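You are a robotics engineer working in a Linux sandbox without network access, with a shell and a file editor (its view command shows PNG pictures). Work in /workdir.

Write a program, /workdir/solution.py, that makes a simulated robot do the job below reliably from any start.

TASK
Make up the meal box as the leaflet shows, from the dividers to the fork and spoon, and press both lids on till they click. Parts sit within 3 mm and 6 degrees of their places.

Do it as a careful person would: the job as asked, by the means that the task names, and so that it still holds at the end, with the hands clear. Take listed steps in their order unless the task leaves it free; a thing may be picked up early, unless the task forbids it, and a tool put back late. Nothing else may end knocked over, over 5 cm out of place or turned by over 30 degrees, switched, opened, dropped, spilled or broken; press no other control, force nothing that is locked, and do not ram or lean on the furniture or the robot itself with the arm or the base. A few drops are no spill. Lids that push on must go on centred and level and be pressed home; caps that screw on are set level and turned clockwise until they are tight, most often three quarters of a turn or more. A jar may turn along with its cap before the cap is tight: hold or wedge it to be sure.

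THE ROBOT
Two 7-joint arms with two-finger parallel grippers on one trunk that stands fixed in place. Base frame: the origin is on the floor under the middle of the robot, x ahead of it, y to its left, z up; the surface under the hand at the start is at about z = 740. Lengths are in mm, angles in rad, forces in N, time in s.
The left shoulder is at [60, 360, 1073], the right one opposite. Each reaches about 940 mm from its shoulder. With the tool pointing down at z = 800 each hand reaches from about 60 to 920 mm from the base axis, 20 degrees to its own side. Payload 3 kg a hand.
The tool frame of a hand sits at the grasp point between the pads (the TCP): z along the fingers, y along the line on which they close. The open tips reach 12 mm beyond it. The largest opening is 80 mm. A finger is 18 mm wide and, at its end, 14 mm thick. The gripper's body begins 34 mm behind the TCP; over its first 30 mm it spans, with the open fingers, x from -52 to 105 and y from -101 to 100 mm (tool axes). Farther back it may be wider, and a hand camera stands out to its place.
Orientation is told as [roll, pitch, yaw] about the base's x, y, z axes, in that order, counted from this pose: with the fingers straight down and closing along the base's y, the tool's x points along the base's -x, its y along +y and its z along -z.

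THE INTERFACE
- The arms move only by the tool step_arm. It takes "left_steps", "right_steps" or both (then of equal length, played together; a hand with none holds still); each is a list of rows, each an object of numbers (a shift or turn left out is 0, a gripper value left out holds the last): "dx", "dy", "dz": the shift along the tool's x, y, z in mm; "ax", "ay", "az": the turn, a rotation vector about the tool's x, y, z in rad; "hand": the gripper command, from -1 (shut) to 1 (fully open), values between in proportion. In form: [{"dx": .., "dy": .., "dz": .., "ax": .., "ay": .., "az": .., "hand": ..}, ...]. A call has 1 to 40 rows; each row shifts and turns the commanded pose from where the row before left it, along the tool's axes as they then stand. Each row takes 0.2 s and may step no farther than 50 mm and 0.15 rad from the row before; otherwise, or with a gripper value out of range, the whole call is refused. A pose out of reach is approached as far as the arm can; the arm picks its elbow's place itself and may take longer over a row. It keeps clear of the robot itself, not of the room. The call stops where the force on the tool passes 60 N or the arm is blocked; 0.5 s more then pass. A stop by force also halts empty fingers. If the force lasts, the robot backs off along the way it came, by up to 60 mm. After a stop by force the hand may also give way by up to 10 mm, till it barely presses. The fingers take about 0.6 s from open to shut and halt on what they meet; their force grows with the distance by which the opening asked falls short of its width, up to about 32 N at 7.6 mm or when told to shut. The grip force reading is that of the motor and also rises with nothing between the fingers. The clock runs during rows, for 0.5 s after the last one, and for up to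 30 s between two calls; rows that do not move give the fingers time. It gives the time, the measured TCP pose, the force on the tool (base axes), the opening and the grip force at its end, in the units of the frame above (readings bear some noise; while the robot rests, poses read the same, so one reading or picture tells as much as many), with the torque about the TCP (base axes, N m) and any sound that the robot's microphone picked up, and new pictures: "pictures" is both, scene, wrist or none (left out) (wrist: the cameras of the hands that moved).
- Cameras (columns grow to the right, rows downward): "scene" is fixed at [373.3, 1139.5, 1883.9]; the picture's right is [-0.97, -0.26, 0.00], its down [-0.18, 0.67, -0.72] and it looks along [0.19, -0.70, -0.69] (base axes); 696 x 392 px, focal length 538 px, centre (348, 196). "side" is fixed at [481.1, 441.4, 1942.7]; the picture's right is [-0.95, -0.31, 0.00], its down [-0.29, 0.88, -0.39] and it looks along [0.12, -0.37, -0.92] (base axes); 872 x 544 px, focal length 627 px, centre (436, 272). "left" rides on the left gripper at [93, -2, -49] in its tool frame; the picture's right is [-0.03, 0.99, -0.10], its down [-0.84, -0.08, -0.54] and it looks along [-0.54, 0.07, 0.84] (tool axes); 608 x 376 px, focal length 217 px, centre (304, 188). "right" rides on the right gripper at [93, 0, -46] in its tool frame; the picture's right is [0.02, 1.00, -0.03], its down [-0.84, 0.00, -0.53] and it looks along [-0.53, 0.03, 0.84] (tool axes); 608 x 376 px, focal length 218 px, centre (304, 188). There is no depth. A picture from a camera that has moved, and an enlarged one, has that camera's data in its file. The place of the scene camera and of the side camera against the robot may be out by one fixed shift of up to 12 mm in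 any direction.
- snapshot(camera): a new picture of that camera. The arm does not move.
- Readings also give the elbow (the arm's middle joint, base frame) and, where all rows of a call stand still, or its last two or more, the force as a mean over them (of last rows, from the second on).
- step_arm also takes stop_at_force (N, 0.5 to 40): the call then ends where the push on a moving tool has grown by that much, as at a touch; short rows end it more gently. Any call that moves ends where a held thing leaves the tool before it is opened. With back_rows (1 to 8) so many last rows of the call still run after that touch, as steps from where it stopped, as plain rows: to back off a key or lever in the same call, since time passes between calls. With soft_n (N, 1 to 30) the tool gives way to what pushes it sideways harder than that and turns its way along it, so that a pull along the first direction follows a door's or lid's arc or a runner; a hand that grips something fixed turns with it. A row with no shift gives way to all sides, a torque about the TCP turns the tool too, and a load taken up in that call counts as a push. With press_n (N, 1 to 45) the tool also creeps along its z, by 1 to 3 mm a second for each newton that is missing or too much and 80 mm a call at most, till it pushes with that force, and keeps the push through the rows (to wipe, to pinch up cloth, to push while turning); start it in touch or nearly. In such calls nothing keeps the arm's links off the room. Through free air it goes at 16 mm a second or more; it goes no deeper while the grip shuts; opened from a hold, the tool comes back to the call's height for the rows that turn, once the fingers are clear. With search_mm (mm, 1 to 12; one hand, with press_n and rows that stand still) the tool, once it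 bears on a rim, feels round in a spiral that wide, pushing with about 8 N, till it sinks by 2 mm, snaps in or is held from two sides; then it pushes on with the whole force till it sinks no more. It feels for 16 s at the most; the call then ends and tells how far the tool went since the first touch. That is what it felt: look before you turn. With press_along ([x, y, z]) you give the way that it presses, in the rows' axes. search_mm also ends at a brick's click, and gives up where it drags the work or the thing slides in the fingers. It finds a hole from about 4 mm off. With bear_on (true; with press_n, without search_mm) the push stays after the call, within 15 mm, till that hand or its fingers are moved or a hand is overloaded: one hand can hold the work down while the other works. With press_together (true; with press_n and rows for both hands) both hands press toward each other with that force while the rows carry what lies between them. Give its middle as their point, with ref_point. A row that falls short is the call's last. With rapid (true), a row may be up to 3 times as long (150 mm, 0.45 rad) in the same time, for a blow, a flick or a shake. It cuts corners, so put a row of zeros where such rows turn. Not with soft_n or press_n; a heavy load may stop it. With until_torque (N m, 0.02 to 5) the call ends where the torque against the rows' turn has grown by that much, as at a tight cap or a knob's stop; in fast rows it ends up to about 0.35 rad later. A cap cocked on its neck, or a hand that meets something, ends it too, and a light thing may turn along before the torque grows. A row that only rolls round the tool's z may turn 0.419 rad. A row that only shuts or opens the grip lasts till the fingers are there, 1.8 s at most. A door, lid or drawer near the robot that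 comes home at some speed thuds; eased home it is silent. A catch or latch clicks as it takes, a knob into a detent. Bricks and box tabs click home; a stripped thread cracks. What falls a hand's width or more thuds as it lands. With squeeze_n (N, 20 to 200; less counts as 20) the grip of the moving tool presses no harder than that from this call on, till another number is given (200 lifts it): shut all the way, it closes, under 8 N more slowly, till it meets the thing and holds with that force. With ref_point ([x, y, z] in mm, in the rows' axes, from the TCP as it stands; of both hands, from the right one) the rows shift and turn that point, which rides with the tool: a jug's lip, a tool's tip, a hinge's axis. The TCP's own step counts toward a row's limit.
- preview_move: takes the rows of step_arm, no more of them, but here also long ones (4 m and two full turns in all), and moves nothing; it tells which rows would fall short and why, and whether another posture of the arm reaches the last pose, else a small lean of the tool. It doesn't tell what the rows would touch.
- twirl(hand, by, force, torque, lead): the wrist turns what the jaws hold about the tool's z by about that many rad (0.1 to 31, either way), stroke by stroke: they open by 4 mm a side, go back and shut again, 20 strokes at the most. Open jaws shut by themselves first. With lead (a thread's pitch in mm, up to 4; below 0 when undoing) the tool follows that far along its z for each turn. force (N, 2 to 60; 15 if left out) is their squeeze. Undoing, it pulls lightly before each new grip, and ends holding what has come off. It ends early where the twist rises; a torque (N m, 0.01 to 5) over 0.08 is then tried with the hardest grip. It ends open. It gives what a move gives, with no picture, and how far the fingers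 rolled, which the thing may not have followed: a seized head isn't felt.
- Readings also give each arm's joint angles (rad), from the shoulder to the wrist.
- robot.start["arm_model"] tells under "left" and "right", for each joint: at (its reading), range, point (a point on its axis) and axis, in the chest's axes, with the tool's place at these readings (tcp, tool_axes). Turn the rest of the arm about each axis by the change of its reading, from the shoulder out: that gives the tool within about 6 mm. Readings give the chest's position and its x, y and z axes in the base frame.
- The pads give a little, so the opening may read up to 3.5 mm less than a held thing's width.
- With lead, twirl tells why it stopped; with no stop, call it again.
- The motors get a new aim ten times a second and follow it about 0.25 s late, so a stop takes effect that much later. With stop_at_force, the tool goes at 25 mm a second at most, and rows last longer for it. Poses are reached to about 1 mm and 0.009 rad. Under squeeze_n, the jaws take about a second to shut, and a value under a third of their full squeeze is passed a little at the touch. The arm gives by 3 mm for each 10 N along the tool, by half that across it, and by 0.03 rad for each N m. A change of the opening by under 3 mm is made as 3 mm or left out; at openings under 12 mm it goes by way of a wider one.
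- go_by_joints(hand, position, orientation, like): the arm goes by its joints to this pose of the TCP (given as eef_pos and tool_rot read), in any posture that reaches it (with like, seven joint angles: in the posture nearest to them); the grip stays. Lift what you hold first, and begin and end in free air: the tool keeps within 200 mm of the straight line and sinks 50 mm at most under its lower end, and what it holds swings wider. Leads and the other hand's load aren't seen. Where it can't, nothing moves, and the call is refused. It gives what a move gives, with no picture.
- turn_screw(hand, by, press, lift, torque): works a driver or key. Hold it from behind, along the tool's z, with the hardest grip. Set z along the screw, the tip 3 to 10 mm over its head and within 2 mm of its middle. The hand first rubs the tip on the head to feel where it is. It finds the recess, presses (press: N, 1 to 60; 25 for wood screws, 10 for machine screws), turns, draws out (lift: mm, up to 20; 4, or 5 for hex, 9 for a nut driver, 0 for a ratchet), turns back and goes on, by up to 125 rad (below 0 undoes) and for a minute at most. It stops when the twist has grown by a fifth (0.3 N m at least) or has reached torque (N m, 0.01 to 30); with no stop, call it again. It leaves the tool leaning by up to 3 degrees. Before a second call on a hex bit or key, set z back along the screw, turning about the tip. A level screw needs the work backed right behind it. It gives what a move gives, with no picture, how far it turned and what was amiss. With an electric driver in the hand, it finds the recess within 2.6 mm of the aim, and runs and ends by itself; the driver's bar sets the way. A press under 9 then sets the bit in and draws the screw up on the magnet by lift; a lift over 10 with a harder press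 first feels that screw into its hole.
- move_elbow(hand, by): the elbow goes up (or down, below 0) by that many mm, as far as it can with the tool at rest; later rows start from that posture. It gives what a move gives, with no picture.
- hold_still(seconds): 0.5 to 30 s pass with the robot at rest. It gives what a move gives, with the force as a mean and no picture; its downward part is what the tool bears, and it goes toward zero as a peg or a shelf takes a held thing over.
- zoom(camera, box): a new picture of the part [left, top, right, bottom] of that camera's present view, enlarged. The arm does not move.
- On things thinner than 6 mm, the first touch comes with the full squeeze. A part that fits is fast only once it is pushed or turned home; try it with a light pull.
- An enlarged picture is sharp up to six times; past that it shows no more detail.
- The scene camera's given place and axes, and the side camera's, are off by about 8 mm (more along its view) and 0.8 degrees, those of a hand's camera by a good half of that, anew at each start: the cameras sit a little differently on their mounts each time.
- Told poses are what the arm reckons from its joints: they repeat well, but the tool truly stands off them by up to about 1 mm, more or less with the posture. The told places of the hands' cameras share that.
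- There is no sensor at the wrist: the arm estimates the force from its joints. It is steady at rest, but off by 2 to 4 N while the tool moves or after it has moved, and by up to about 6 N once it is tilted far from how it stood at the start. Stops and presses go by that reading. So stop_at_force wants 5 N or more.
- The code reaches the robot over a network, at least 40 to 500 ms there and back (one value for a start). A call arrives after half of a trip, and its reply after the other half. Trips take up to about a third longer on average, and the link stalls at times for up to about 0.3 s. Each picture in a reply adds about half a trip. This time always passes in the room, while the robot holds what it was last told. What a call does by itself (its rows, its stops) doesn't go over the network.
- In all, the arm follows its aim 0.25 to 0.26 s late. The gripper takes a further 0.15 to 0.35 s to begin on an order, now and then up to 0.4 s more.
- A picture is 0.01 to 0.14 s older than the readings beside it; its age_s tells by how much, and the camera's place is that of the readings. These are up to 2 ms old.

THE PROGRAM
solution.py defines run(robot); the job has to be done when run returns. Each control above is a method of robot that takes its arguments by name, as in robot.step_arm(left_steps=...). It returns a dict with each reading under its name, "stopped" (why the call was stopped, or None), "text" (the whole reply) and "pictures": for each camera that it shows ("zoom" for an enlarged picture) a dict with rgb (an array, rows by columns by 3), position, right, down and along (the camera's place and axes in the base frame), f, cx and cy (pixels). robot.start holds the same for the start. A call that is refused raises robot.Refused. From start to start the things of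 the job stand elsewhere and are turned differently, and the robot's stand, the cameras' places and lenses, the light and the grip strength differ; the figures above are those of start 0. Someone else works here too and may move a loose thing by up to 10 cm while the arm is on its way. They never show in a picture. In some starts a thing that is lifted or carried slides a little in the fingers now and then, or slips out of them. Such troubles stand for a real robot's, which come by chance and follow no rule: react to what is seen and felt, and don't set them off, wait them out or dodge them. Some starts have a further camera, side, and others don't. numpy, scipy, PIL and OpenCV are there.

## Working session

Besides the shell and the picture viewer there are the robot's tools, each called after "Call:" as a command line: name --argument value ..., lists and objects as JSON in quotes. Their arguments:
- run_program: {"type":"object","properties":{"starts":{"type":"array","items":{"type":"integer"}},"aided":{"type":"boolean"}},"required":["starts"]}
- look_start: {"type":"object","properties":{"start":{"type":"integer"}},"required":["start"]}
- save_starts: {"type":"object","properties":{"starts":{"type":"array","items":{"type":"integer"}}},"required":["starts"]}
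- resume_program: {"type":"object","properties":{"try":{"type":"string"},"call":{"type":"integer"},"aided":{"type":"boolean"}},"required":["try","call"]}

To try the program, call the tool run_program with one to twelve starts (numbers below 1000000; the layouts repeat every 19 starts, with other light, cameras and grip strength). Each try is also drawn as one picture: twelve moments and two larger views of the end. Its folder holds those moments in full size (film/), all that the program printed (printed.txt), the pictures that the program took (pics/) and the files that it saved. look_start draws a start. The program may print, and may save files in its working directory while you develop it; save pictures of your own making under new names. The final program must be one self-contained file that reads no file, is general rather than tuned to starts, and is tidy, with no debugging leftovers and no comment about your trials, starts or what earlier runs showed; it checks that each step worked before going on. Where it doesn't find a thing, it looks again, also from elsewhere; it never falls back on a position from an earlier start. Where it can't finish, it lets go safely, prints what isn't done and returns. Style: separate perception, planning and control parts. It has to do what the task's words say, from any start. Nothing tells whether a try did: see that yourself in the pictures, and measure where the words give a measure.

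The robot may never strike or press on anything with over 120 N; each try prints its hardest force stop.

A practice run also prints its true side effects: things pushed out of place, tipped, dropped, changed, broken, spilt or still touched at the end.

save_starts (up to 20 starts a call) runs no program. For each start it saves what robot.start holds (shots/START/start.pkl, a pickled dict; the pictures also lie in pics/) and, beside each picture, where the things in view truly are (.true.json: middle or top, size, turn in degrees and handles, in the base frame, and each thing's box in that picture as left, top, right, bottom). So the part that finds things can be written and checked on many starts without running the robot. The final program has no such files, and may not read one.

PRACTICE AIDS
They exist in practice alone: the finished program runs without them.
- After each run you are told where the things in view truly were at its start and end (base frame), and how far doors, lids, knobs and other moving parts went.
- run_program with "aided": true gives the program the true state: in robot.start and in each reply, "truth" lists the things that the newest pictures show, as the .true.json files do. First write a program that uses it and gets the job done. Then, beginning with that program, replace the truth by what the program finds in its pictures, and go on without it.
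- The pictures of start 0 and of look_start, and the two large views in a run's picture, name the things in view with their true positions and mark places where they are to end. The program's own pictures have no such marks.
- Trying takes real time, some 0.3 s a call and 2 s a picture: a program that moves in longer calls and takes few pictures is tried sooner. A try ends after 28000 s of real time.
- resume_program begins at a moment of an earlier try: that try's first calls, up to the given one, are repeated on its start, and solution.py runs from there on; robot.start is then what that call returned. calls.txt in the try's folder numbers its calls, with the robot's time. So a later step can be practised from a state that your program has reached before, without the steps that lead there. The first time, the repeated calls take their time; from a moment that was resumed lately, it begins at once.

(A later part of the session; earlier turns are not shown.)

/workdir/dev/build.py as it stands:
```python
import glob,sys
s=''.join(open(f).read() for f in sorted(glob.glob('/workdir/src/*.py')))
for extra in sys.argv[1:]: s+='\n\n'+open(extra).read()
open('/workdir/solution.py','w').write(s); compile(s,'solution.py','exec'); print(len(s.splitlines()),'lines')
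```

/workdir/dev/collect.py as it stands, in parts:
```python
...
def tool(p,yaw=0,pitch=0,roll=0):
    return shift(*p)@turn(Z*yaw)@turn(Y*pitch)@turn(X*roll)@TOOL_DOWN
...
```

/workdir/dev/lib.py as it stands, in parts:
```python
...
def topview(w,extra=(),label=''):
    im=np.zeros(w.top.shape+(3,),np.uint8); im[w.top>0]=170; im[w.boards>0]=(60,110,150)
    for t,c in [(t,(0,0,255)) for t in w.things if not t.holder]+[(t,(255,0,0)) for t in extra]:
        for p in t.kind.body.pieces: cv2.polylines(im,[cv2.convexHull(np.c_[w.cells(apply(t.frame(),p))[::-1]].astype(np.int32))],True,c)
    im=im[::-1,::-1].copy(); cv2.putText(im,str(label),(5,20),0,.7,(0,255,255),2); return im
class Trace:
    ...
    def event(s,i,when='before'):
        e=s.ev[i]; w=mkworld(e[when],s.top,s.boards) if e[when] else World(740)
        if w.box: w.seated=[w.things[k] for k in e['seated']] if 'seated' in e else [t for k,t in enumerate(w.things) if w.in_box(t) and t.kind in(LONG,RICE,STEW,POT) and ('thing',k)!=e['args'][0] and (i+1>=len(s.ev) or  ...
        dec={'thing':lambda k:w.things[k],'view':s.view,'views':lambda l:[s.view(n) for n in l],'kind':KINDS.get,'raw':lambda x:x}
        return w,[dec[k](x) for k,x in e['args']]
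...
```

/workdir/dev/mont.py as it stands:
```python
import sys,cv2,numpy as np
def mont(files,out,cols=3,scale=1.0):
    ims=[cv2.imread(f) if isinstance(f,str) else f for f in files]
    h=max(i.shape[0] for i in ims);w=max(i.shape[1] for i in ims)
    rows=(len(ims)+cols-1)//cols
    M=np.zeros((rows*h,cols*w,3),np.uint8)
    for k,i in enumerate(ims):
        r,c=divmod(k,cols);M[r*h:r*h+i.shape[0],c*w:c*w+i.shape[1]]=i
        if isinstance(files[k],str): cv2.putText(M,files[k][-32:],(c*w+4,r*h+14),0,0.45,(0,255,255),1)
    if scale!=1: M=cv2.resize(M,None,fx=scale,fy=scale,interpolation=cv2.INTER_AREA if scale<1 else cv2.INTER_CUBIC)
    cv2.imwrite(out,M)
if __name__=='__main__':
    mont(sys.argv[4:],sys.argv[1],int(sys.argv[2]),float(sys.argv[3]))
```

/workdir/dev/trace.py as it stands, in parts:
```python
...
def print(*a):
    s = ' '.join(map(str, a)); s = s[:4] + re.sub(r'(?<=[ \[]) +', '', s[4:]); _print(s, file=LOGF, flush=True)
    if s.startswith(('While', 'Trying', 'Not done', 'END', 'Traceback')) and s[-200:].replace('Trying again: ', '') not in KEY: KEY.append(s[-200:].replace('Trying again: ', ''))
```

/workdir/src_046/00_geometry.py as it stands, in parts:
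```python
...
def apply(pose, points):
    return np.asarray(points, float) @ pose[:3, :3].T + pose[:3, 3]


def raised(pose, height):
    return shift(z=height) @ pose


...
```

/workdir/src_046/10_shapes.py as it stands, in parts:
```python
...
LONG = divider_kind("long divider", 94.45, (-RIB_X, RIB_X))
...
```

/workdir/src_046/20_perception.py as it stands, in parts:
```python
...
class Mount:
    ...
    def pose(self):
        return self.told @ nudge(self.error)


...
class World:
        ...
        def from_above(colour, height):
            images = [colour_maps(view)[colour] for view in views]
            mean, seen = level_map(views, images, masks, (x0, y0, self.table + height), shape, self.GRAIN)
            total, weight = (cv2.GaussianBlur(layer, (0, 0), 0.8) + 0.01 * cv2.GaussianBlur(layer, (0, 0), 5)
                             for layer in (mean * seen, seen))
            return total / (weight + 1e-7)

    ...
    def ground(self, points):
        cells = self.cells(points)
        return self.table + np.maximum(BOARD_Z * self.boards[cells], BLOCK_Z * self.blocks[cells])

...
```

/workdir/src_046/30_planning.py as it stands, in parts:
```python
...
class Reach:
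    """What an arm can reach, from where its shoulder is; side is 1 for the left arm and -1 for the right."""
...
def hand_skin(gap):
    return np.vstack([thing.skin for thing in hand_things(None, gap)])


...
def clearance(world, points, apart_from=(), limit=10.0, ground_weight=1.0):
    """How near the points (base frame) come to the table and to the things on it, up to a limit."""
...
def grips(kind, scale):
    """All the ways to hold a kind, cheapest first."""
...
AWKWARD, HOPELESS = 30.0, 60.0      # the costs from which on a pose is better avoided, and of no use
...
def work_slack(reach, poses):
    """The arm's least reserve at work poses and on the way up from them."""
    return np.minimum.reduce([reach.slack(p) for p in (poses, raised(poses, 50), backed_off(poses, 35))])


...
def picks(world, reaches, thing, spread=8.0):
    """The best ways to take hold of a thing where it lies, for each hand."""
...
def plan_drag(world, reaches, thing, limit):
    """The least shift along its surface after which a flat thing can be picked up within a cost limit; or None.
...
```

```bash
cd /workdir && cat src/50_job.py | head -330
```

```text
# ======================================================================================
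# The job
# ======================================================================================

@dataclass(frozen=True)
class Step:
    """A step of the leaflet: a part and its seat in the box (nominal size; the ring is on the side of +y)."""
    kind: Kind
    place: tuple
    yaw: float = 0.0
    entry: float = 28.0         # how far above its seat the part may first touch anything
    squeeze: float = 200.0
    catch: float = 0.0          # how far above its seat a lid stands before it clicks
    margins: tuple = (2.5, 2.5)     # how far it may be seen off its seat, along and across; more where walls guide it


STEPS = (Step(LONG, (0, -17, FLOOR), margins=(12, 2.5)),
         Step(SHORT, (-29.5, 35.75, FLOOR), np.pi / 2, margins=(12, 2.5)),
         Step(SHORT, (29.5, 35.75, FLOOR), np.pi / 2, margins=(12, 2.5)),
         Step(RICE, (-63, 36, FLOOR), squeeze=20),
         Step(STEW, (63, 36, FLOOR), squeeze=20),
         Step(POT, (0, RING_Y, FLOOR), entry=8, squeeze=20),
         Step(CAP, (0, RING_Y, 32.4), entry=8, squeeze=20, catch=1.2, margins=(4, 4)),
         Step(FORK, (-0.7, -35, FLOOR), entry=22, margins=(1.7, 1.5)),
         Step(SPOON, (0, -68, FLOOR), margins=(1.7, 1.5)),
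         Step(LID, (0, 0, 23.3), entry=9, catch=1.7, margins=(4, 4)))

# Where the left hand looks the table over from (x, y, height over the table, yaw, pitch); the right mirrors it.
OUTLOOKS = ((570, 520, 290, -0.35, 0.25), (590, 170, 290, 0.0, 0.25), (760, 190, 290, 0.0, -0.2),
            (770, 450, 280, -1.2, 0.0), (790, 380, 280, -2.7, 0.0))
ROUGH_TABLE_Z = 740.0
ROUNDS = 16
THIN = 6.0
LIFT = SAG + 12
# Where, round its measured seat, a part is tried after it has failed to go in.
RETRY_OFFSETS = ((0, 0), (0, 0), (1.3, 0), (-1.3, 0), (0, 1.3), (0, -1.3),
                 (1.5, 1.5), (-1.5, -1.5), (1.5, -1.5), (-1.5, 1.5))


class Unfinished(Exception):
    """The job cannot go on."""


class Job:
    def __init__(self, robot):
        self.driver = Driver(robot)
        self.arms = self.driver.arms
        self.reaches = {name: arm.reach for name, arm in self.arms.items()}
        self.world = World(ROUGH_TABLE_Z)
        self.steps = {}
        self.touches = collections.Counter()    # how often each part has been pressed or slid since it was set down
        self.caught = set()
        self.sources = {}
        self.misses = self.mishaps = 0
        self.working = self.arms["left"]

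    # ---- Getting about -----------------------------------------------------------------

    def travel(self, arm, goal, gap=None, still=0):
        route = plan_route(self.world, arm.reach, arm.aim, goal, max(arm.gap, gap or 0), arm.load)
        self.driver.move({arm: route}, 25 if arm.load else 45, gap, still)

    def rest(self, arm):
        if not np.allclose(arm.aim, arm.rest):
            self.travel(arm, arm.rest)
            if arm.wound:
                self.driver.unwind(arm)

    def turn_of(self, hand):
        """The arm that is to work next, with the other one out of its way."""
        self.working = self.arms[hand]
        self.rest(self.driver.other(self.working))
        return self.working

    def free_arm_for(self, thing):
        """Gives the turn to the empty hand that is best placed for a thing."""
        def distance(arm):
            return norm(arm.reach.shoulder - thing.middle) - 120 * (arm is self.working and self.world.in_box(thing))

        return self.turn_of(min((arm for arm in self.arms.values() if not arm.load), key=distance).name)

    def best_arm(self, plan, purpose):
        """Gives the turn to the arm for which plan finds the cheapest pose; returns both."""
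        plans = {arm: plan(arm) for arm in self.arms.values()}
        arm = min(plans, key=lambda arm: plans[arm][0] - (arm is self.working))
        if plans[arm][1] is None:
            raise Mishap(f"there is no way to {purpose}")
        return self.turn_of(arm.name), plans[arm][1]

    # ---- Looking -----------------------------------------------------------------------

    def look_out(self, outlook, offset=(0, 0, 0)):
        x, y, height, yaw, pitch = outlook
        sides = {arm: arm.reach.side for arm in self.arms.values() if not arm.load}
        poses = {arm: shift(*offset) @ tool_pose(x, 30 + y * side, ROUGH_TABLE_Z + height, yaw * side, pitch=pitch)
                 for arm, side in sides.items()}
        self.driver.move({arm: [at_height(arm.aim, pose[2, 3]), pose] for arm, pose in poses.items()}, gap=80, still=2)
        return [self.driver.look(arm) for arm in poses]

    def look_round(self, offset=(0, 0, 0)):
        return [view for outlook in OUTLOOKS for view in self.look_out(outlook, offset)]

    def align_cameras(self):
        """Finds roughly how the cameras sit on the hands; returns the views of the fingers if they served."""
        views = []
        for gap in (80, 20):
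            self.driver.play({arm: [] for arm in self.arms.values()}, gap, still=6)
            pads = grid([0], (-gap / 2, gap / 2), [3])
            views += [self.driver.look(arm, apply(arm.tool, pads), 25) for arm in self.arms.values()]
        aligned = [align_on_fingers(arm.mount, [view for view in views if view.hand == hand])
                   for hand, arm in self.arms.items()]
        return views if all(aligned) else []

    def survey(self):
        """Calibrates the cameras and finds the box, the parts and the lie of the table."""
        world = self.world = World(ROUGH_TABLE_Z)
        self.steps, mounts = {}, [arm.mount for arm in self.arms.values()]
        views, close_views = [], []
        for outlook in OUTLOOKS:
            views += self.look_out(outlook)
            close_views = close_views or self.align_cameras()
        if not close_views:
            raise Unfinished("the hands' cameras do not show the fingers")
        feet = (ROUGH_TABLE_Z - 20, ROUGH_TABLE_Z + 20)
        if not world.find_box(views, feet):
            views += self.look_round((-40, 0, 40))
            if not world.find_box(views, feet):
                raise Unfinished("the box is nowhere to be seen")
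        world.calibrate(views + close_views, mounts)
        world.find_leaflet(views)
        world.map_ground(views)
        for hand in self.arms:
            arm = self.turn_of(hand)
            for pose in plan_calibration(world, arm.reach, arm.mount):
                self.travel(arm, pose, still=2)
                close_views.append(self.driver.look(arm, world.box.skin))
        world.calibrate(views + close_views, mounts)
        for step in STEPS:
            thing = world.identify(step.kind, views)
            if not thing:
                views += self.look_round((-40, 0, -30))
                thing = world.identify(step.kind, views, least=LIKELY)
            if not thing:
                raise Unfinished(f"the {step.kind.name} is nowhere to be seen")
            world.things.append(thing)
            self.steps[thing] = step
        world.map_ground(views)
        return True

    def search(self, thing):
        """Finds a thing that is not where it was: first near that place, then all over the table."""
        world, (x, y, _) = self.world, thing.middle
        arm = self.free_arm_for(thing)
        views = []
        for pose in plan_overlook(world, arm.reach, arm.mount, thing.middle):
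            self.travel(arm, pose, gap=80, still=2)
            views.append(self.driver.look(arm))
        found = world.refind(thing, views, ((x - 180, x + 180), (y - 180, y + 180)))
        if not found:
            self.rest(arm)
            found = world.refind(thing, self.look_round(), least=LIKELY)
        thing.lost = False
        if not found:
            raise Mishap(f"the {thing.kind.name} is nowhere to be seen")

    def measure(self, thing):
        """Takes the exact pose of a thing from close by, and that of the box if it lies in there."""
        world, arm = self.world, self.free_arm_for(thing)
        views = {subject: [] for subject in ([world.box, thing] if world.in_box(thing) else [thing])}
        yaw = arm.reach.split(arm.aim)[3] + self.mishaps % 3 * 0.6
        poses = plan_viewpoints(world, arm.reach, arm.mount, thing, yaw)
        for pose in sorted(poses, key=lambda pose: norm(difference(arm.aim, pose)[:3])):
            self.travel(arm, pose, gap=80, still=2)
            for subject in views:
                views[subject].append(self.driver.look(arm, subject.skin))
        for subject in views:
            if not world.measure(subject, views[subject], self.seat(subject) if subject in self.steps else None):
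                subject.lost = True
                raise Mishap(f"the {subject.kind.name} is not where it was")
        if thing.kind in CUTLERY or thing.kind in DIVIDERS and tilt(thing.pose) > 0.7:
            world.map_blocks(thing, views[thing])

    def check_unmoved(self, arm, target):
        """Makes sure that the target and the things round it lie where they were seen."""
        moved = self.world.missing(self.driver.look(arm), target)
        for thing in moved:
            thing.lost = True
        if moved:
            raise Mishap(f"the {moved[0].kind.name} is not where it was")

    def sight_load(self, arm, base):
        """Measures how the load lies in the fingers, with the idle hand's help; returns the pose of its base."""
        world, thing, watcher = self.world, arm.load, self.driver.other(arm)
        skin = apply(arm.tool, thing.skin)
        if np.allclose(watcher.aim, watcher.rest):
            pose = plan_watch(world, watcher.reach, watcher.mount, arm.reach, thing, arm.tool, arm.gap)
            if pose is not None:
                self.travel(watcher, pose, gap=80, still=2)
        views = [self.driver.look(watcher, np.vstack([skin, world.box.skin])), self.driver.look(watcher, skin),
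                 self.driver.look(arm), self.driver.look(arm, skin[norm(thing.skin, axis=1) < 70])]
        if not world.track_box(views):
            world.box.lost = True
            raise Mishap("the box is not where it was")
        if not world.measure_load(thing, views):
            self.give_up_load(arm)
        return world.match_up(thing, base, views)

    # ---- Taking and putting ------------------------------------------------------------

    def seat(self, thing):
        """A part's pose in the box once it is in its place."""
        step = self.steps[thing]
        return shift(*np.multiply(step.place, self.world.scale)) @ turn(Z * step.yaw)

    def take(self, thing, goal):
        """Grips a thing so that it can be set down at goal, and lifts it; returns the arm that holds it."""
        pick = plan_transfer(self.world, self.reaches, thing, goal)
        if not pick or thing.kind in CUTLERY and pick.cost > AWKWARD:
            self.draw_out(thing, pick.cost - 10 if pick else HOPELESS)
        if not pick:
            self.rest(self.working)
            self.world.map_ground(self.look_round())
            raise Mishap(f"the {thing.kind.name} cannot be taken where it lies")
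        arm = self.turn_of(pick.hand)
        self.travel(arm, backed_off(pick.pose, 45), pick.opening)
        self.driver.settle(arm, backed_off(pick.pose, 30))
        self.check_unmoved(arm, thing)
        try:
            self.close_on(arm, thing, pick.grip, pick.pose)
        except Mishap:
            self.world.snags += list(fingertips(arm.tool, arm.gap))
            raise
        arm.hold(thing, pick.grip, pick.pose)
        self.sources[thing] = pick
        self.driver.move({arm: [raised(arm.aim, LIFT)]}, 7)
        return arm

    def draw_out(self, thing, cost):
        """Slides a flat thing to where it can be picked up at less than this cost, if there is such a place."""
        spots = bearing_spots(thing)
        change = plan_drag(self.world, self.reaches, thing, cost) if spots else None
        if change is not None:
            self.slide(thing, change, spots, ROUND_ABOUT)
            raise Mishap(f"the {thing.kind.name} had to be slid clear first")

    def close_on(self, arm, thing, grip, pose):
        """Moves in to a pose and closes the fingers on a thing."""
        if self.driver.feel(arm, pose) > 3:
            raise Mishap(f"the fingers met something on the way to the {thing.kind.name}")
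        opening = arm.gap
        widest = grip.gap + 0.9 if grip.gap else grip.width + 3 + 30 * grip.roll
        for _ in range(4 if grip.gap else 1):
            if grip.gap:
                self.driver.narrow(arm, grip.gap)
            else:
                self.driver.set_gap(arm, 0, self.steps.get(thing, Step).squeeze)
            if max(1.0, grip.width - 9) < arm.gap < widest:
                return
            self.driver.set_gap(arm, opening)
        raise Mishap(f"the fingers did not close on the {thing.kind.name}")

    def let_go(self, arm):
        """Opens the fingers and backs off; a thin thing that clings to a pad is freed by gripping it once more."""
        thing, width = arm.unload(), arm.gap
        self.driver.set_gap(arm, release_gap(width))
        for _ in range(4 if width < THIN else 0):
            if not self.world.clings(thing, self.driver.look(arm, thing.skin)):
                break
            self.driver.set_gap(arm, 0, 20)
            self.driver.set_gap(arm, release_gap(width))
        self.driver.move({arm: [backed_off(arm.aim, 35)]}, 12)

    def put_back(self, arm):
        """Sets the load down where this arm took it from, or else on a free spot."""
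        pick = self.sources[self.turn_of(arm.name).load]
        self.travel(arm, raised(pick.pose if pick else plan_lay_by(self.world, arm.reach, arm.load), LIFT), still=2)
        self.set_down(arm)

    def give_up_load(self, arm, reason="could not be made out in the fingers"):
        """Puts back a load that may not lie in the fingers as it is thought to, and has it searched for."""
        thing, self.misses = arm.load, 0
        self.put_back(arm)
        thing.lost = True
        raise Mishap(f"the {thing.kind.name} {reason}")

    def hand_over(self, giver, goal):
        """Passes the load to the other hand, which takes it so that it can be set down at goal."""
        world, thing, taker = self.world, giver.load, self.driver.other(giver)
        for _ in range(3):
            held = thing.pose
            _, grip, pose = plan_hand_over(world, giver.reach, taker.reach, thing, inv(held), giver.held_gap, goal)
            if not grip:
                raise Mishap(f"there is no way to pass the {thing.kind.name} to the other hand")
            self.travel(giver, pose)
            self.travel(taker, backed_off(pose @ held @ grip.tool, 80), grip.width + 16, still=3)
            skin = apply(giver.tool, thing.skin)
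            if not world.measure_load(thing, [self.driver.look(arm, skin) for arm in (giver, taker)]):
                self.give_up_load(giver)
            if hands_apart(thing.pose @ grip.tool, giver.held_gap + 12, taker.gap) > 3:
                break
            self.rest(taker)
        else:
            raise Mishap(f"the {thing.kind.name} keeps sliding in the fingers")
        pose = giver.tool @ thing.pose @ grip.tool
        try:
            self.driver.settle(taker, backed_off(pose, 25))
            self.close_on(taker, thing, grip, pose)
            taker.hold(thing, grip, pose)
            giver.load = self.sources[thing] = None
        finally:
            empty = giver if taker.load else taker
            self.driver.set_gap(empty, empty.gap + 12)
            self.driver.move({empty: [backed_off(empty.aim, 80)]}, 15)
        self.rest(self.turn_of(taker.name))

    def put(self, arm):
        """Sets the load down in its seat."""
        world, thing = self.world, arm.load
        base = next(t for t in self.steps if t.kind is POT) if thing.kind is CAP else world.box
        goal = world.box.pose @ self.seat(thing)
        if base is not world.box:
            goal = shift(*(apply(base.frame(), Z * POT_Z) - goal[:3, 3]) * (1, 1, 0)) @ goal
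        _, goal = placing(world, arm.reach, thing, inv(thing.pose), arm.held_gap, goal)
        on_base = inv(base.pose) @ goal
        highest = max(t.skin[:, 2].max() for t in world.things if t is world.box or world.in_box(t))
        hover = highest + LIFT - 3 - goal[2, 3]
        self.travel(arm, raised(goal, hover) @ inv(thing.pose), still=2)
        for sighting in range(4):
```

```bash
cd /workdir && cat src/50_job.py | sed -n 331,560p
```

```text
            held = thing.pose
            goal = self.sight_load(arm, base) @ on_base @ shift(*RETRY_OFFSETS[self.misses])
            seated = with_finger_room(world, thing, arm.gap, goal) @ inv(thing.pose)
            self.driver.move({arm: [raised(seated, hover)]}, 15, still=2)
            if sighting < 2 and slip(held, thing.pose) > 8:
                continue
            if self.insert(arm, seated):
                self.let_go(arm)
                return
            self.driver.move({arm: [at_height(arm.aim, seated[2, 3] + hover)]}, 8, still=2)
            self.misses += 1
            if self.misses == len(RETRY_OFFSETS):
                self.give_up_load(arm, "has to be taken anew")
        raise Mishap(f"the {thing.kind.name} does not go into its seat")

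    def insert(self, arm, seated):
        """Lowers the load into its seat; returns whether it got there."""
        thing, step = arm.load, self.steps[arm.load]
        entry = step.entry * self.world.scale + 2
        if self.lower(arm, seated, (entry + 6, entry)) > entry + 2:
            return False
        return self.lower(arm, seated, (3, -1) if entry > 15 else [-1]) < step.catch + 2.8 or self.clicked(thing)

    def clicked(self, thing):
        """Whether a lid has been heard to click since it was last taken."""
        if self.steps[thing].catch and self.driver.clicks:
            self.caught.add(thing)
        self.driver.clicks = 0
        return thing in self.caught

    def bring(self, thing):
        """Brings a part to its seat, by way of the other hand if the one that has it cannot set it down there."""
        goal = self.world.box.pose @ self.seat(thing)
        if not thing.holder:
            self.take(thing, goal)
            self.touches[thing] = self.driver.clicks = self.misses = 0
            self.caught.discard(thing)
        for _ in range(3):
            arm = self.turn_of(thing.holder)
            if placing(self.world, arm.reach, thing, inv(thing.pose), arm.held_gap, goal)[0] < HOPELESS:
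                self.put(arm)
                return
            self.hand_over(arm, goal)
        raise Mishap(f"neither hand can set the {thing.kind.name} down")

    def lower(self, arm, pose, heights):
        """Lowers the tool to a pose by way of these heights over it, till it bears; returns the height reached."""
        for height in heights:
            if self.driver.feel(arm, raised(pose, height), 1.8) > 1.5:
                break
        return arm.tool[2, 3] - pose[2, 3]

    def poise(self, thing, spots, yaws, change=np.eye(4)):
        """Brings shut fingers over one of these spots of a thing; returns the arm and its pose at the touch."""
        arm, pose = self.best_arm(lambda arm: plan_poke(self.world, arm.reach, thing, spots, yaws, arm.aim, change),
                                  f"touch the {thing.kind.name}")
        self.travel(arm, raised(pose, 40), gap=0)
        self.driver.settle(arm, raised(pose, 30))
        self.check_unmoved(arm, thing)
        self.touches[thing] += 1
        return arm, pose

    def press_on(self, thing, forces):
        """Presses a part down in its middle, harder each time, till it clicks."""
        arm, pose = self.poise(thing, [Z * thing.kind.body.high[2]], ROUND_ABOUT)
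        self.driver.settle(arm, raised(pose, 10))
        self.driver.feel(arm, raised(pose, 1.5), 1.5)
        self.driver.press(arm, forces)

    def slide(self, thing, change, spots, yaws, depth=3.0):
        """Makes a level change to a flat thing's pose, with the fingertips bearing lightly on it."""
        arm, pose = self.poise(thing, spots, yaws, change)
        if self.lower(arm, pose, (8, -4)) > 7:
            raise Mishap(f"the fingers met something over the {thing.kind.name}")
        self.driver.wipe(arm, change, depth)
        thing.pose = change @ thing.pose

    def slide_home(self, thing):
        """Slides cutlery into its seat: more lightly if the box comes along, more firmly if the fingertips slip."""
        box, depth = self.world.box, 2.0
        while self.near_seat(thing) and not self.in_place(thing):
            change = at_height(box.pose @ self.seat(thing), thing.pose[2, 3]) @ inv(levelled(thing.pose))
            way, places = apply(change, thing.middle) - thing.middle, np.array([box.middle, thing.middle])
            across = bearing(thing.pose[:3, 1])
            self.slide(thing, change, bearing_spots(thing)[:1], (across, across + np.pi), depth)
            self.measure(thing)
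            if norm(way) > 1.5:
                box_share, own_share = ([box.middle, thing.middle] - places) @ way / (way @ way)
                depth = np.clip(depth * (0.4 if box_share > 0.4 else 1.6 if own_share < 0.4 else 1), 0.5, 5)

    # ---- The steps ---------------------------------------------------------------------

    def misfit(self, thing):
        """How far a part is off its seat: shift and turn in the seat's axes."""
        pose = inv(self.world.box.pose @ self.seat(thing)) @ thing.pose
        turned = min((rotvec(pose @ like) for like in likenesses(thing.kind)), key=norm)
        middle = apply(inv(thing.pose), thing.middle)
        return apply(pose, middle) - middle, turned if thing.kind.folds else swing(Z, pose[:3, 2])

    def station_box(self):
        """Brings the empty box to where the arms can fill it, unless it stands there; returns True once it does."""
        world, box = self.world, self.world.box
        if box.holder:
            self.set_down(self.arms[box.holder])
        self.measure(box)
        goal = plan_station(world, self.reaches, {thing: self.seat(thing) for thing in self.steps})
        if not np.allclose(goal, box.pose):
            arm = self.take(box, goal)
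            self.travel(arm, raised(goal, LIFT) @ inv(box.pose), still=3)
            self.set_down(arm)
            self.measure(box)
        return True

    def set_down(self, arm):
        """Lowers the load onto whatever is under it, and lets go."""
        thing = arm.load
        self.driver.feel(arm, raised(arm.tool, self.world.table - 0.5 - apply(arm.tool, thing.skin)[:, 2].min()))
        self.let_go(arm)
        if thing is self.world.box:
            thing.pose = at_height(levelled(thing.pose), self.world.table)

    def off_centre(self, thing):
        """How far a part is seen to lie beside its seat, as a share of its margins."""
        return norm(self.misfit(thing)[0][:2] / self.steps[thing].margins)

    def in_place(self, thing):
        """Whether a part is seen well within its margins, or just within them after several corrections."""
        (_, _, z), turned = self.misfit(thing)
        lenience = np.interp(self.touches[thing], (2, 6), (1, 1.7))
        trust = (0.4, 1, 1) if thing.kind in CUTLERY else 1        # the roll of a narrow thing hardly shows
        return self.off_centre(thing) < lenience and z < 2.2 and norm(turned * trust) < 0.085

    def near_seat(self, thing):
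        """Whether a part is cutlery that lies flat near its seat, and is still worth sliding."""
        (x, y, z), turned = self.misfit(thing)
        return (thing.kind in CUTLERY and abs(x) < 20 and abs(y) < 18 and z < 4 and norm(turned) < 0.4
                and self.touches[thing] < 12)

    def work_on(self, thing):
        """Looks how a part lies and does the next thing that is due; returns True once it sits as it should."""
        if thing.holder:
            self.bring(thing)
        self.measure(thing)
        catch, touches = self.steps[thing].catch, self.touches[thing]
        z, centred, clicked = self.misfit(thing)[0][2], self.off_centre(thing) < 1, self.clicked(thing)
        fast = touches > 0 if clicked else touches > 1 and z < catch / 2
        if self.in_place(thing) and (fast or not catch) or clicked and touches > 1:
            return True
        if clicked or catch and centred and z < catch + 3 and touches < 2:
            self.press_on(thing, [25] if clicked else [25, 45, 55])
        elif thing.kind in (LONG, SHORT, POT) and centred and z < 5 and not touches:
            self.press_on(thing, [15])
        elif self.near_seat(thing):
            self.slide_home(thing)
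            return self.in_place(thing)
        else:
            self.bring(thing)
        return False

    def check_cutlery(self):
        """Puts fork and spoon right, as work on the one may shift the other; returns True if both sat well."""
        touches = self.touches.copy()
        return all([self.work_on(thing) for thing in self.steps if thing.kind in CUTLERY]) and touches == self.touches

    def get_clear(self):
        """Brings both hands into free air; what has slipped out of them is taken to have fallen straight down."""
        for thing in self.world.things:
            if thing.lost:
                thing.pose = at_height(thing.pose, min(thing.pose[2, 3], self.world.table + 35))
        for arm in self.arms.values():
            lowest = apply(arm.tool, arm.load.skin if arm.load else hand_skin(0))[:, 2].min()
            if arm.stuck and arm.wound:
                self.driver.play({arm: arm.reach.line(arm.aim, at_height(arm.aim, arm.rest[2, 3]), 15)}, still=2)
                self.driver.unwind(arm)
            elif lowest < self.world.table + 60:
                self.driver.move({arm: [raised(arm.aim, self.world.table + 65 - lowest)]}, 10)

    def persist(self, action, *args):
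        """Repeats an action till it reports success, mending mishaps in between."""
        shaken = False
        for _ in range(ROUNDS):
            try:
                if shaken:
                    self.get_clear()
                for thing in self.world.things:
                    if thing.lost:
                        self.search(thing)
                shaken = False
                if action(*args):
                    return
            except Mishap as mishap:
                print(f"Trying again: {mishap}.")
                self.mishaps += 1
                shaken = True
        raise Unfinished("repeated attempts did not succeed")

    def make_up(self):
        self.persist(self.survey)
        self.persist(self.station_box)
        for thing in self.steps:
            if thing.kind is LID:
                self.persist(self.check_cutlery)
            self.persist(self.work_on, thing)
            self.world.seated.append(thing)

    def wind_up(self):
        """Puts back whatever is still held and takes both hands clear."""
        self.get_clear()
        for arm in self.arms.values():
            if arm.load:
                self.put_back(arm)
        self.rest(self.turn_of(self.working.name))


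def run(robot):
    job = Job(robot)
    try:
        job.make_up()
    except Unfinished as reason:
        print(f"Not done: {', '.join(step.kind.name for step in STEPS[len(job.world.seated):])}; {reason}.")
    for _ in range(3):
        try:
            job.wind_up()
            return
        except Mishap as mishap:
            print(f"While taking the hands clear, {mishap}.")
```

```bash
cd /workdir/dev && cat > q1.py <<'E'
from lib import *
T=Trace('046_start19000')
R={'left':Reach(np.array([60,360,1073.]),1),'right':Reach(np.array([60,-360,1073.]),-1)}
ims=[]
for i in (22,28):
    w,a=T.event(i,'after')
    t=[t for t in w.things if t.kind is LONG][0]
    print(i,t.pose,t.middle,w.table,w.ground(t.middle))
    ch=grips(t.kind,t.scale); poses=t.pose@np.array([g.tool for g in ch]); ok=from_above(poses)
    for h,r in R.items():
        s=work_slack(r,poses); s[~ok]=-999
        for k in np.argsort(-s)[:5]:
            g=ch[k]
            print(h,round(s[k]),round(g.cost,1),g.width,g.tool[:3,3].round(),round(clearance(w,apply(raised(poses[k],1.5),hand_skin(round(g.width+6))),[t],ground_weight=3),1))
    print(len(picks(w,R,t)),plan_drag(w,R,t,HOPELESS))
    ims.append(topview(w,label=i))
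cv2.imwrite('../view/a.png',np.hstack(ims))
E
python3 q1.py
```

```text
22 [[  0.11   0.25   0.96 912.92]
 [  0.99  -0.04  -0.11 162.02]
 [  0.01   0.97  -0.25 757.78]
 [  0.     0.     0.     1.  ]] [924.79 160.7  754.71] 739.042482437544 739.042482437544
left -13 10.4 9.982695650401585 [29. 15. 12.] 10.0
left -13 10.4 9.982695650401585 [29. 15. 12.] -12.4
left -20 10.4 9.982695650401585 [-29.  15.  12.] -14.3
left -20 10.4 9.982695650401585 [-29.  15.  12.] 10.0
left -22 9.6 9.982695650401585 [29. 15. 12.] -1.3
right -129 10.4 9.982695650401585 [-29.  15.  12.] 10.0
right -129 10.4 9.982695650401585 [-29.  15.  12.] -14.3
right -138 9.6 9.982695650401585 [-29.  15.  12.] 10.0
right -138 9.6 9.982695650401585 [-29.  15.  12.] 0.7
right -149 8.8 9.982695650401585 [-29.  15.  12.] 1.1
0 [[  1.     0.     0.   -24.84]
 [  0.     1.     0.     2.84]
 [  0.     0.     1.     0.  ]
 [  0.     0.     0.     1.  ]]
28 [[  0.2    0.     0.98 929.03]
 [  0.98  -0.    -0.2  160.41]
 [  0.     1.    -0.   744.72]
 [  0.     0.     0.     1.  ]] [941.11 157.98 744.69] 739.042482437544 739.042482437544
left -18 10.4 9.982695638476784 [29. 15. 12.] 10.0
left -18 10.4 9.982695638476784 [29. 15. 12.] -126.2
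left -19 10.4 9.982695638476784 [-29.  15.  12.] -126.2
left -19 10.4 9.982695638476784 [-29.  15.  12.] 10.0
left -20 9.6 9.982695638476784 [29. 15. 12.] -92.2
right -128 8.3 24.657258227037655 [-70.  11.  12.] 7.4
right -128 8.3 24.657258227037655 [-70.  11.  12.] -43.1
right -129 10.4 9.982695638476784 [-29.  15.  12.] 10.0
right -129 10.4 9.982695638476784 [-29.  15.  12.] -126.2
right -134 9.6 9.982695638476784 [-29.  15.  12.] 10.0
0 None
```

View /workdir/view/a.png

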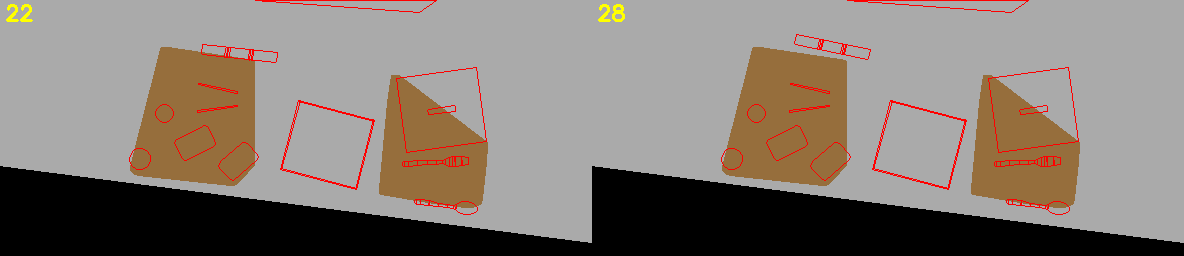

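```bash
cd /workdir && cat src/40_control.py
```

```text
# ======================================================================================
# Control: moving the arms, gripping, feeling and taking pictures
# ======================================================================================

class Mishap(Exception):
    """A step went wrong in a way that another attempt may mend."""


class Arm:
    def __init__(self, name, start):
        self.name = name
        chest = np.array(start["chest position"]) + start["arm_model"][name]["point"][0] @ np.array(start["chest axes"])
        self.reach = Reach(chest, 1 if name == "left" else -1)
        self.read(start)
        self.aim, self.easy_joints = self.tool, self.joints
        self.mount = Mount(inv(self.tool) @ camera_pose(start["pictures"][name]))
        self.load = self.held_gap = None
        self.stuck = False              # whether its joints have kept it from following a route

    def read(self, reply):
        turned = turn(Rotation.from_euler("xyz", reply[f"{self.name}_tool_rot"]).as_rotvec())
        self.tool = shift(*reply[f"{self.name}_eef_pos"]) @ turned @ TOOL_DOWN
        self.gap = reply[f"{self.name}_finger_gap"]
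        self.joints = list(reply[f"{self.name}_joint angles"])
        self.force = np.array(reply[f"{self.name}_wrist_force"])

    def hold(self, thing, grip, pose):
        """Notes that a thing is held in a grip, for which the tool was meant to be at this pose."""
        thing.pose = shift(*difference(self.tool, pose)[:3] * (1, 0, 1)) @ inv(grip.settled)
        thing.holder, self.load, self.held_gap = self.name, thing, min(self.gap, grip.width)

    def unload(self):
        """Notes that the load is no longer held, and returns it."""
        thing, self.load = self.load, None
        thing.pose, thing.holder = self.tool @ thing.pose, None
        return thing

    @property
    def lag(self):
        """How far the tool is from its aim; a turn counts by what it does 100 mm out."""
        error = difference(self.aim, self.tool)
        return max(norm(error[:3]), 100 * norm(error[3:]))

    @property
    def wound(self):
        """Whether it should change to an easy posture, and may: no load that could spill is swung about."""
        return (self.stuck or abs(self.joints[2]) > 1.0) and (not self.load or self.load.kind in DIVIDERS + CUTLERY)

    @property
    def rest(self):
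        return tool_pose(*self.reach.rest)


def camera_pose(picture):
    axes = np.stack([picture["right"], picture["down"], picture["along"]], axis=1)
    return shift(*picture["position"]) @ turn(Rotation.from_matrix(axes).as_rotvec())


class Driver:
    """Turns tool poses into calls of the robot and keeps track of both arms."""
    ROWS = 40
    COLUMNS = "dx", "dy", "dz", "ax", "ay", "az"
    GIVE = 0.3          # mm for each newton along the tool
    HARDEST_PUSH = 45.0

    def __init__(self, robot):
        self.robot = robot
        self.arms = {name: Arm(name, robot.start) for name in ("left", "right")}
        self.clicks = 0

    def call(self, name, **arguments):
        """Calls one of the robot's controls and listens for a lid's click."""
        try:
            reply = getattr(self.robot, name)(**arguments)
        except self.robot.Refused as refusal:
            for arm in self.arms.values():
                arm.aim = arm.tool
            raise Mishap(f"the robot refused a call ({refusal})") from refusal
        self.clicks += any(word in str(reply.get("heard")) for word in ("snap", "click"))
        return reply

    def other(self, arm):
        return next(other for other in self.arms.values() if other is not arm)

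    def play(self, paths, gap=None, still=0, **options):
        """Moves each arm through its poses, together. Returns why the robot stopped early, or None."""
        count = max(map(len, paths.values())) + still
        grip = {} if gap is None else {"hand": float(np.clip(gap / 40 - 1, -1, 1))}
        rows = {}
        for arm, path in paths.items():
            poses = [arm.aim] + list(path)
            poses += poses[-1:] * (count - len(path))
            rows[f"{arm.name}_steps"] = [dict(zip(self.COLUMNS, difference(a, b).tolist()), **grip)
                                         for a, b in zip(poses, poses[1:])]
            arm.aim = poses[-1]
        for first in range(0, count, self.ROWS):
            batch = {key: value[first:first + self.ROWS] for key, value in rows.items()}
            reply = self.call("step_arm", **batch, **options)
            if reply["stopped"]:
                break
        for arm in self.arms.values():
            arm.read(reply)
            if arm in paths and reply["stopped"]:
                arm.aim = arm.tool
        for arm in self.arms.values():
            self.check_load(arm, arm in paths and "left the tool" in str(reply["stopped"]))
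        return reply["stopped"]

    def move(self, routes, stride=45.0, gap=None, still=0, again=True):
        """Moves arms through free air along their routes; one that ends off its aim tries again from where it is."""
        paths = {}
        for arm, route in routes.items():
            stops = [arm.aim] + list(route)
            paths[arm] = [pose for a, b in zip(stops, stops[1:]) if not np.allclose(a, b)
                          for pose in arm.reach.line(a, b, stride)] or route
        stopped = self.play(paths, gap, still)
        if not stopped and any(arm.lag > 3 for arm in routes):
            stopped = self.play({arm: [] for arm in routes}, still=3)
        short = [arm for arm in routes if stopped or arm.lag > (3 if again else 5)]
        for arm in short:
            arm.aim = arm.tool
        if short and again and not stopped:
            self.move({arm: routes[arm][-1:] for arm in short}, stride, still=3, again=False)
        elif short:
            short[0].stuck = not stopped
            raise Mishap(f"the {short[0].name} arm did not get through ({stopped or 'it fell short'})")

    def unwind(self, arm):
        """Takes an arm from free air to its rest by its joints, ending in an easy posture."""
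        arm.stuck = False
        arm.read(self.call("go_by_joints", hand=arm.name, position=arm.rest[:3, 3].tolist(), orientation=[0, 0, 0],
                           like=arm.easy_joints))
        arm.aim = arm.rest
        if arm.lag > 2:
            arm.aim = arm.tool
        self.check_load(arm, False)

    def settle(self, arm, pose, stride=15.0):
        """Goes straight to a pose and, once at rest, takes out any error that remains."""
        self.move({arm: [pose]}, stride, still=3)
        if arm.lag > 1.1:
            self.play({arm: [pose @ nudge(0.7 * difference(arm.tool, pose))]}, still=2)
            arm.aim = pose

    def feel(self, arm, pose, stride=2.5, force=8.0):
        """Creeps from where the tool truly is to a pose unless it meets something; returns the way that is left."""
        start, change = arm.aim, difference(arm.tool, pose)
        way, origin = (pose - arm.tool)[:3, 3], arm.tool[:3, 3]
        count = int(np.ceil(max(norm(way) / stride, norm(change[3:]) / 0.05, 1)))
        path = [start @ nudge(change * (k + 1) / count) for k in range(count)]
        stopped = self.play({arm: path}, still=1, stop_at_force=force)
        share = (arm.tool[:3, 3] - origin) @ way / max(way @ way, 1e-6)
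        if stopped:
            arm.aim = start @ nudge(change * np.clip(share, 0, 1))
        return norm(way) * (1 - share)

    def press(self, arm, forces):
        """Bears straight down, with one force after the other till there is a click, and lifts off.

        What the robot's own hardest push lacks of a force is added by going deeper.
        """
        start = arm.aim
        for force in forces:
            if force <= self.HARDEST_PUSH:
                self.play({arm: []}, still=10, press_n=force, press_along=(-start[2, :3]).tolist())
                arm.aim = at_height(start, arm.tool[2, 3] - self.GIVE * max(arm.force[2], 0))
            else:
                deeper = raised(arm.aim, -self.GIVE * np.clip(force - arm.force[2], 0, force))
                self.play({arm: arm.reach.line(arm.aim, deeper, 0.8)}, still=3)
            if self.clicks:
                break
        self.play({arm: arm.reach.line(arm.aim, raised(start, 15), 10)}, still=3)
        arm.aim = arm.tool

    def wipe(self, arm, change, depth):
        """From a touch, aims this much deeper, makes a level change of pose (base frame) and lifts off."""
        goal = change @ arm.tool
        self.play({arm: [at_height(arm.aim, arm.tool[2, 3] - depth)]}, still=1)
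        self.feel(arm, at_height(goal, arm.tool[2, 3]), 1.5, 15)
        self.play({arm: [raised(arm.aim, height) for height in (2, 5, 10, 20, 35)]}, still=3)
        arm.aim = arm.tool

    def set_gap(self, arm, gap, force=200):
        """Takes the fingers to a gap, squeezing what they meet with at most this force."""
        self.play({arm: []}, gap, still=4, squeeze_n=force)

    def narrow(self, arm, gap):
        """Leaves the fingers slack near a gap: they go by whole millimetres and squeeze if asked for less."""
        self.set_gap(arm, arm.gap - round(arm.gap - gap) + 0.25)

    @staticmethod
    def check_load(arm, felt_going):
        if arm.load and (felt_going or arm.gap < arm.held_gap - min(4.0, 0.6 * arm.held_gap)):
            thing = arm.unload()
            thing.lost = True
            raise Mishap(f"the {thing.kind.name} slipped out of the fingers")

    def view(self, arm, picture):
        tools = {name: other.tool for name, other in self.arms.items()}
        return View(picture["rgb"], picture["f"], np.array([picture["cx"], picture["cy"]]) - 0.5, arm.name, arm.mount,
                    {**tools, arm.name: camera_pose(picture) @ inv(arm.mount.told)},
                    {name: other.gap for name, other in self.arms.items()})

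    def look(self, arm, points=None, margin=15.0):
        """A picture from the arm's camera: all of it, or enlarged to these points and a margin round them."""
        whole = self.robot.start["pictures"][arm.name]
        size = np.array(whole["rgb"].shape[1::-1])
        local = np.zeros((0, 3)) if points is None else apply(inv(arm.tool @ arm.mount.pose), points)
        local = local[local[:, 2] > 10]
        if len(local):
            pixels = (whole["cx"], whole["cy"]) + whole["f"] * local[:, :2] / local[:, 2:]
            spare = whole["f"] * margin / local[:, 2:]
            low, high = np.clip((pixels - spare).min(0), 0, size), np.clip((pixels + spare).max(0), 0, size)
            half = size / 2 * max(((high - low) / size).max(), 1 / 6)
            if half[0] < 0.45 * size[0]:
                middle = np.clip((low + high) / 2, half, size - half)
                box = np.clip(np.r_[middle - half, middle + half], 0, np.tile(size, 2)).tolist()
                return self.view(arm, self.call("zoom", camera=arm.name, box=box)["pictures"]["zoom"])
        return self.view(arm, self.call("snapshot", camera=arm.name)["pictures"][arm.name])
```

```bash
cd /workdir && python3 dev/build.py && awk 'length>120' solution.py | wc -l && grep -n -i "trace\|pickle\|open(\|truth\|debug\|imwrite" solution.py; wc -l solution.py; head -30 solution.py; cp solution.py solution_clean_047.py
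```

```text
2420 lines
0
2420 solution.py
"""Makes up the meal box of the leaflet with a two-armed robot.

Parts of this file: geometry, shapes, perception, planning, control and the job itself.
Lengths are in mm, angles in rad, forces in N; poses are 4 x 4 matrices in the base frame.
"""
import collections
import functools
import itertools
from dataclasses import dataclass, field, replace

import cv2
import numpy as np
from scipy.spatial import ConvexHull
from scipy.spatial.distance import cdist
from scipy.spatial.transform import Rotation


# ======================================================================================
# Geometry
# ======================================================================================

X, Y, Z = np.eye(3)
TOOL_DOWN = np.diag([-1.0, 1.0, -1.0, 1.0])
ROUND_ABOUT = np.arange(24) * np.pi / 12
norm = np.linalg.norm
inv = np.linalg.inv


def shift(x=0.0, y=0.0, z=0.0):
    pose = np.eye(4)
```

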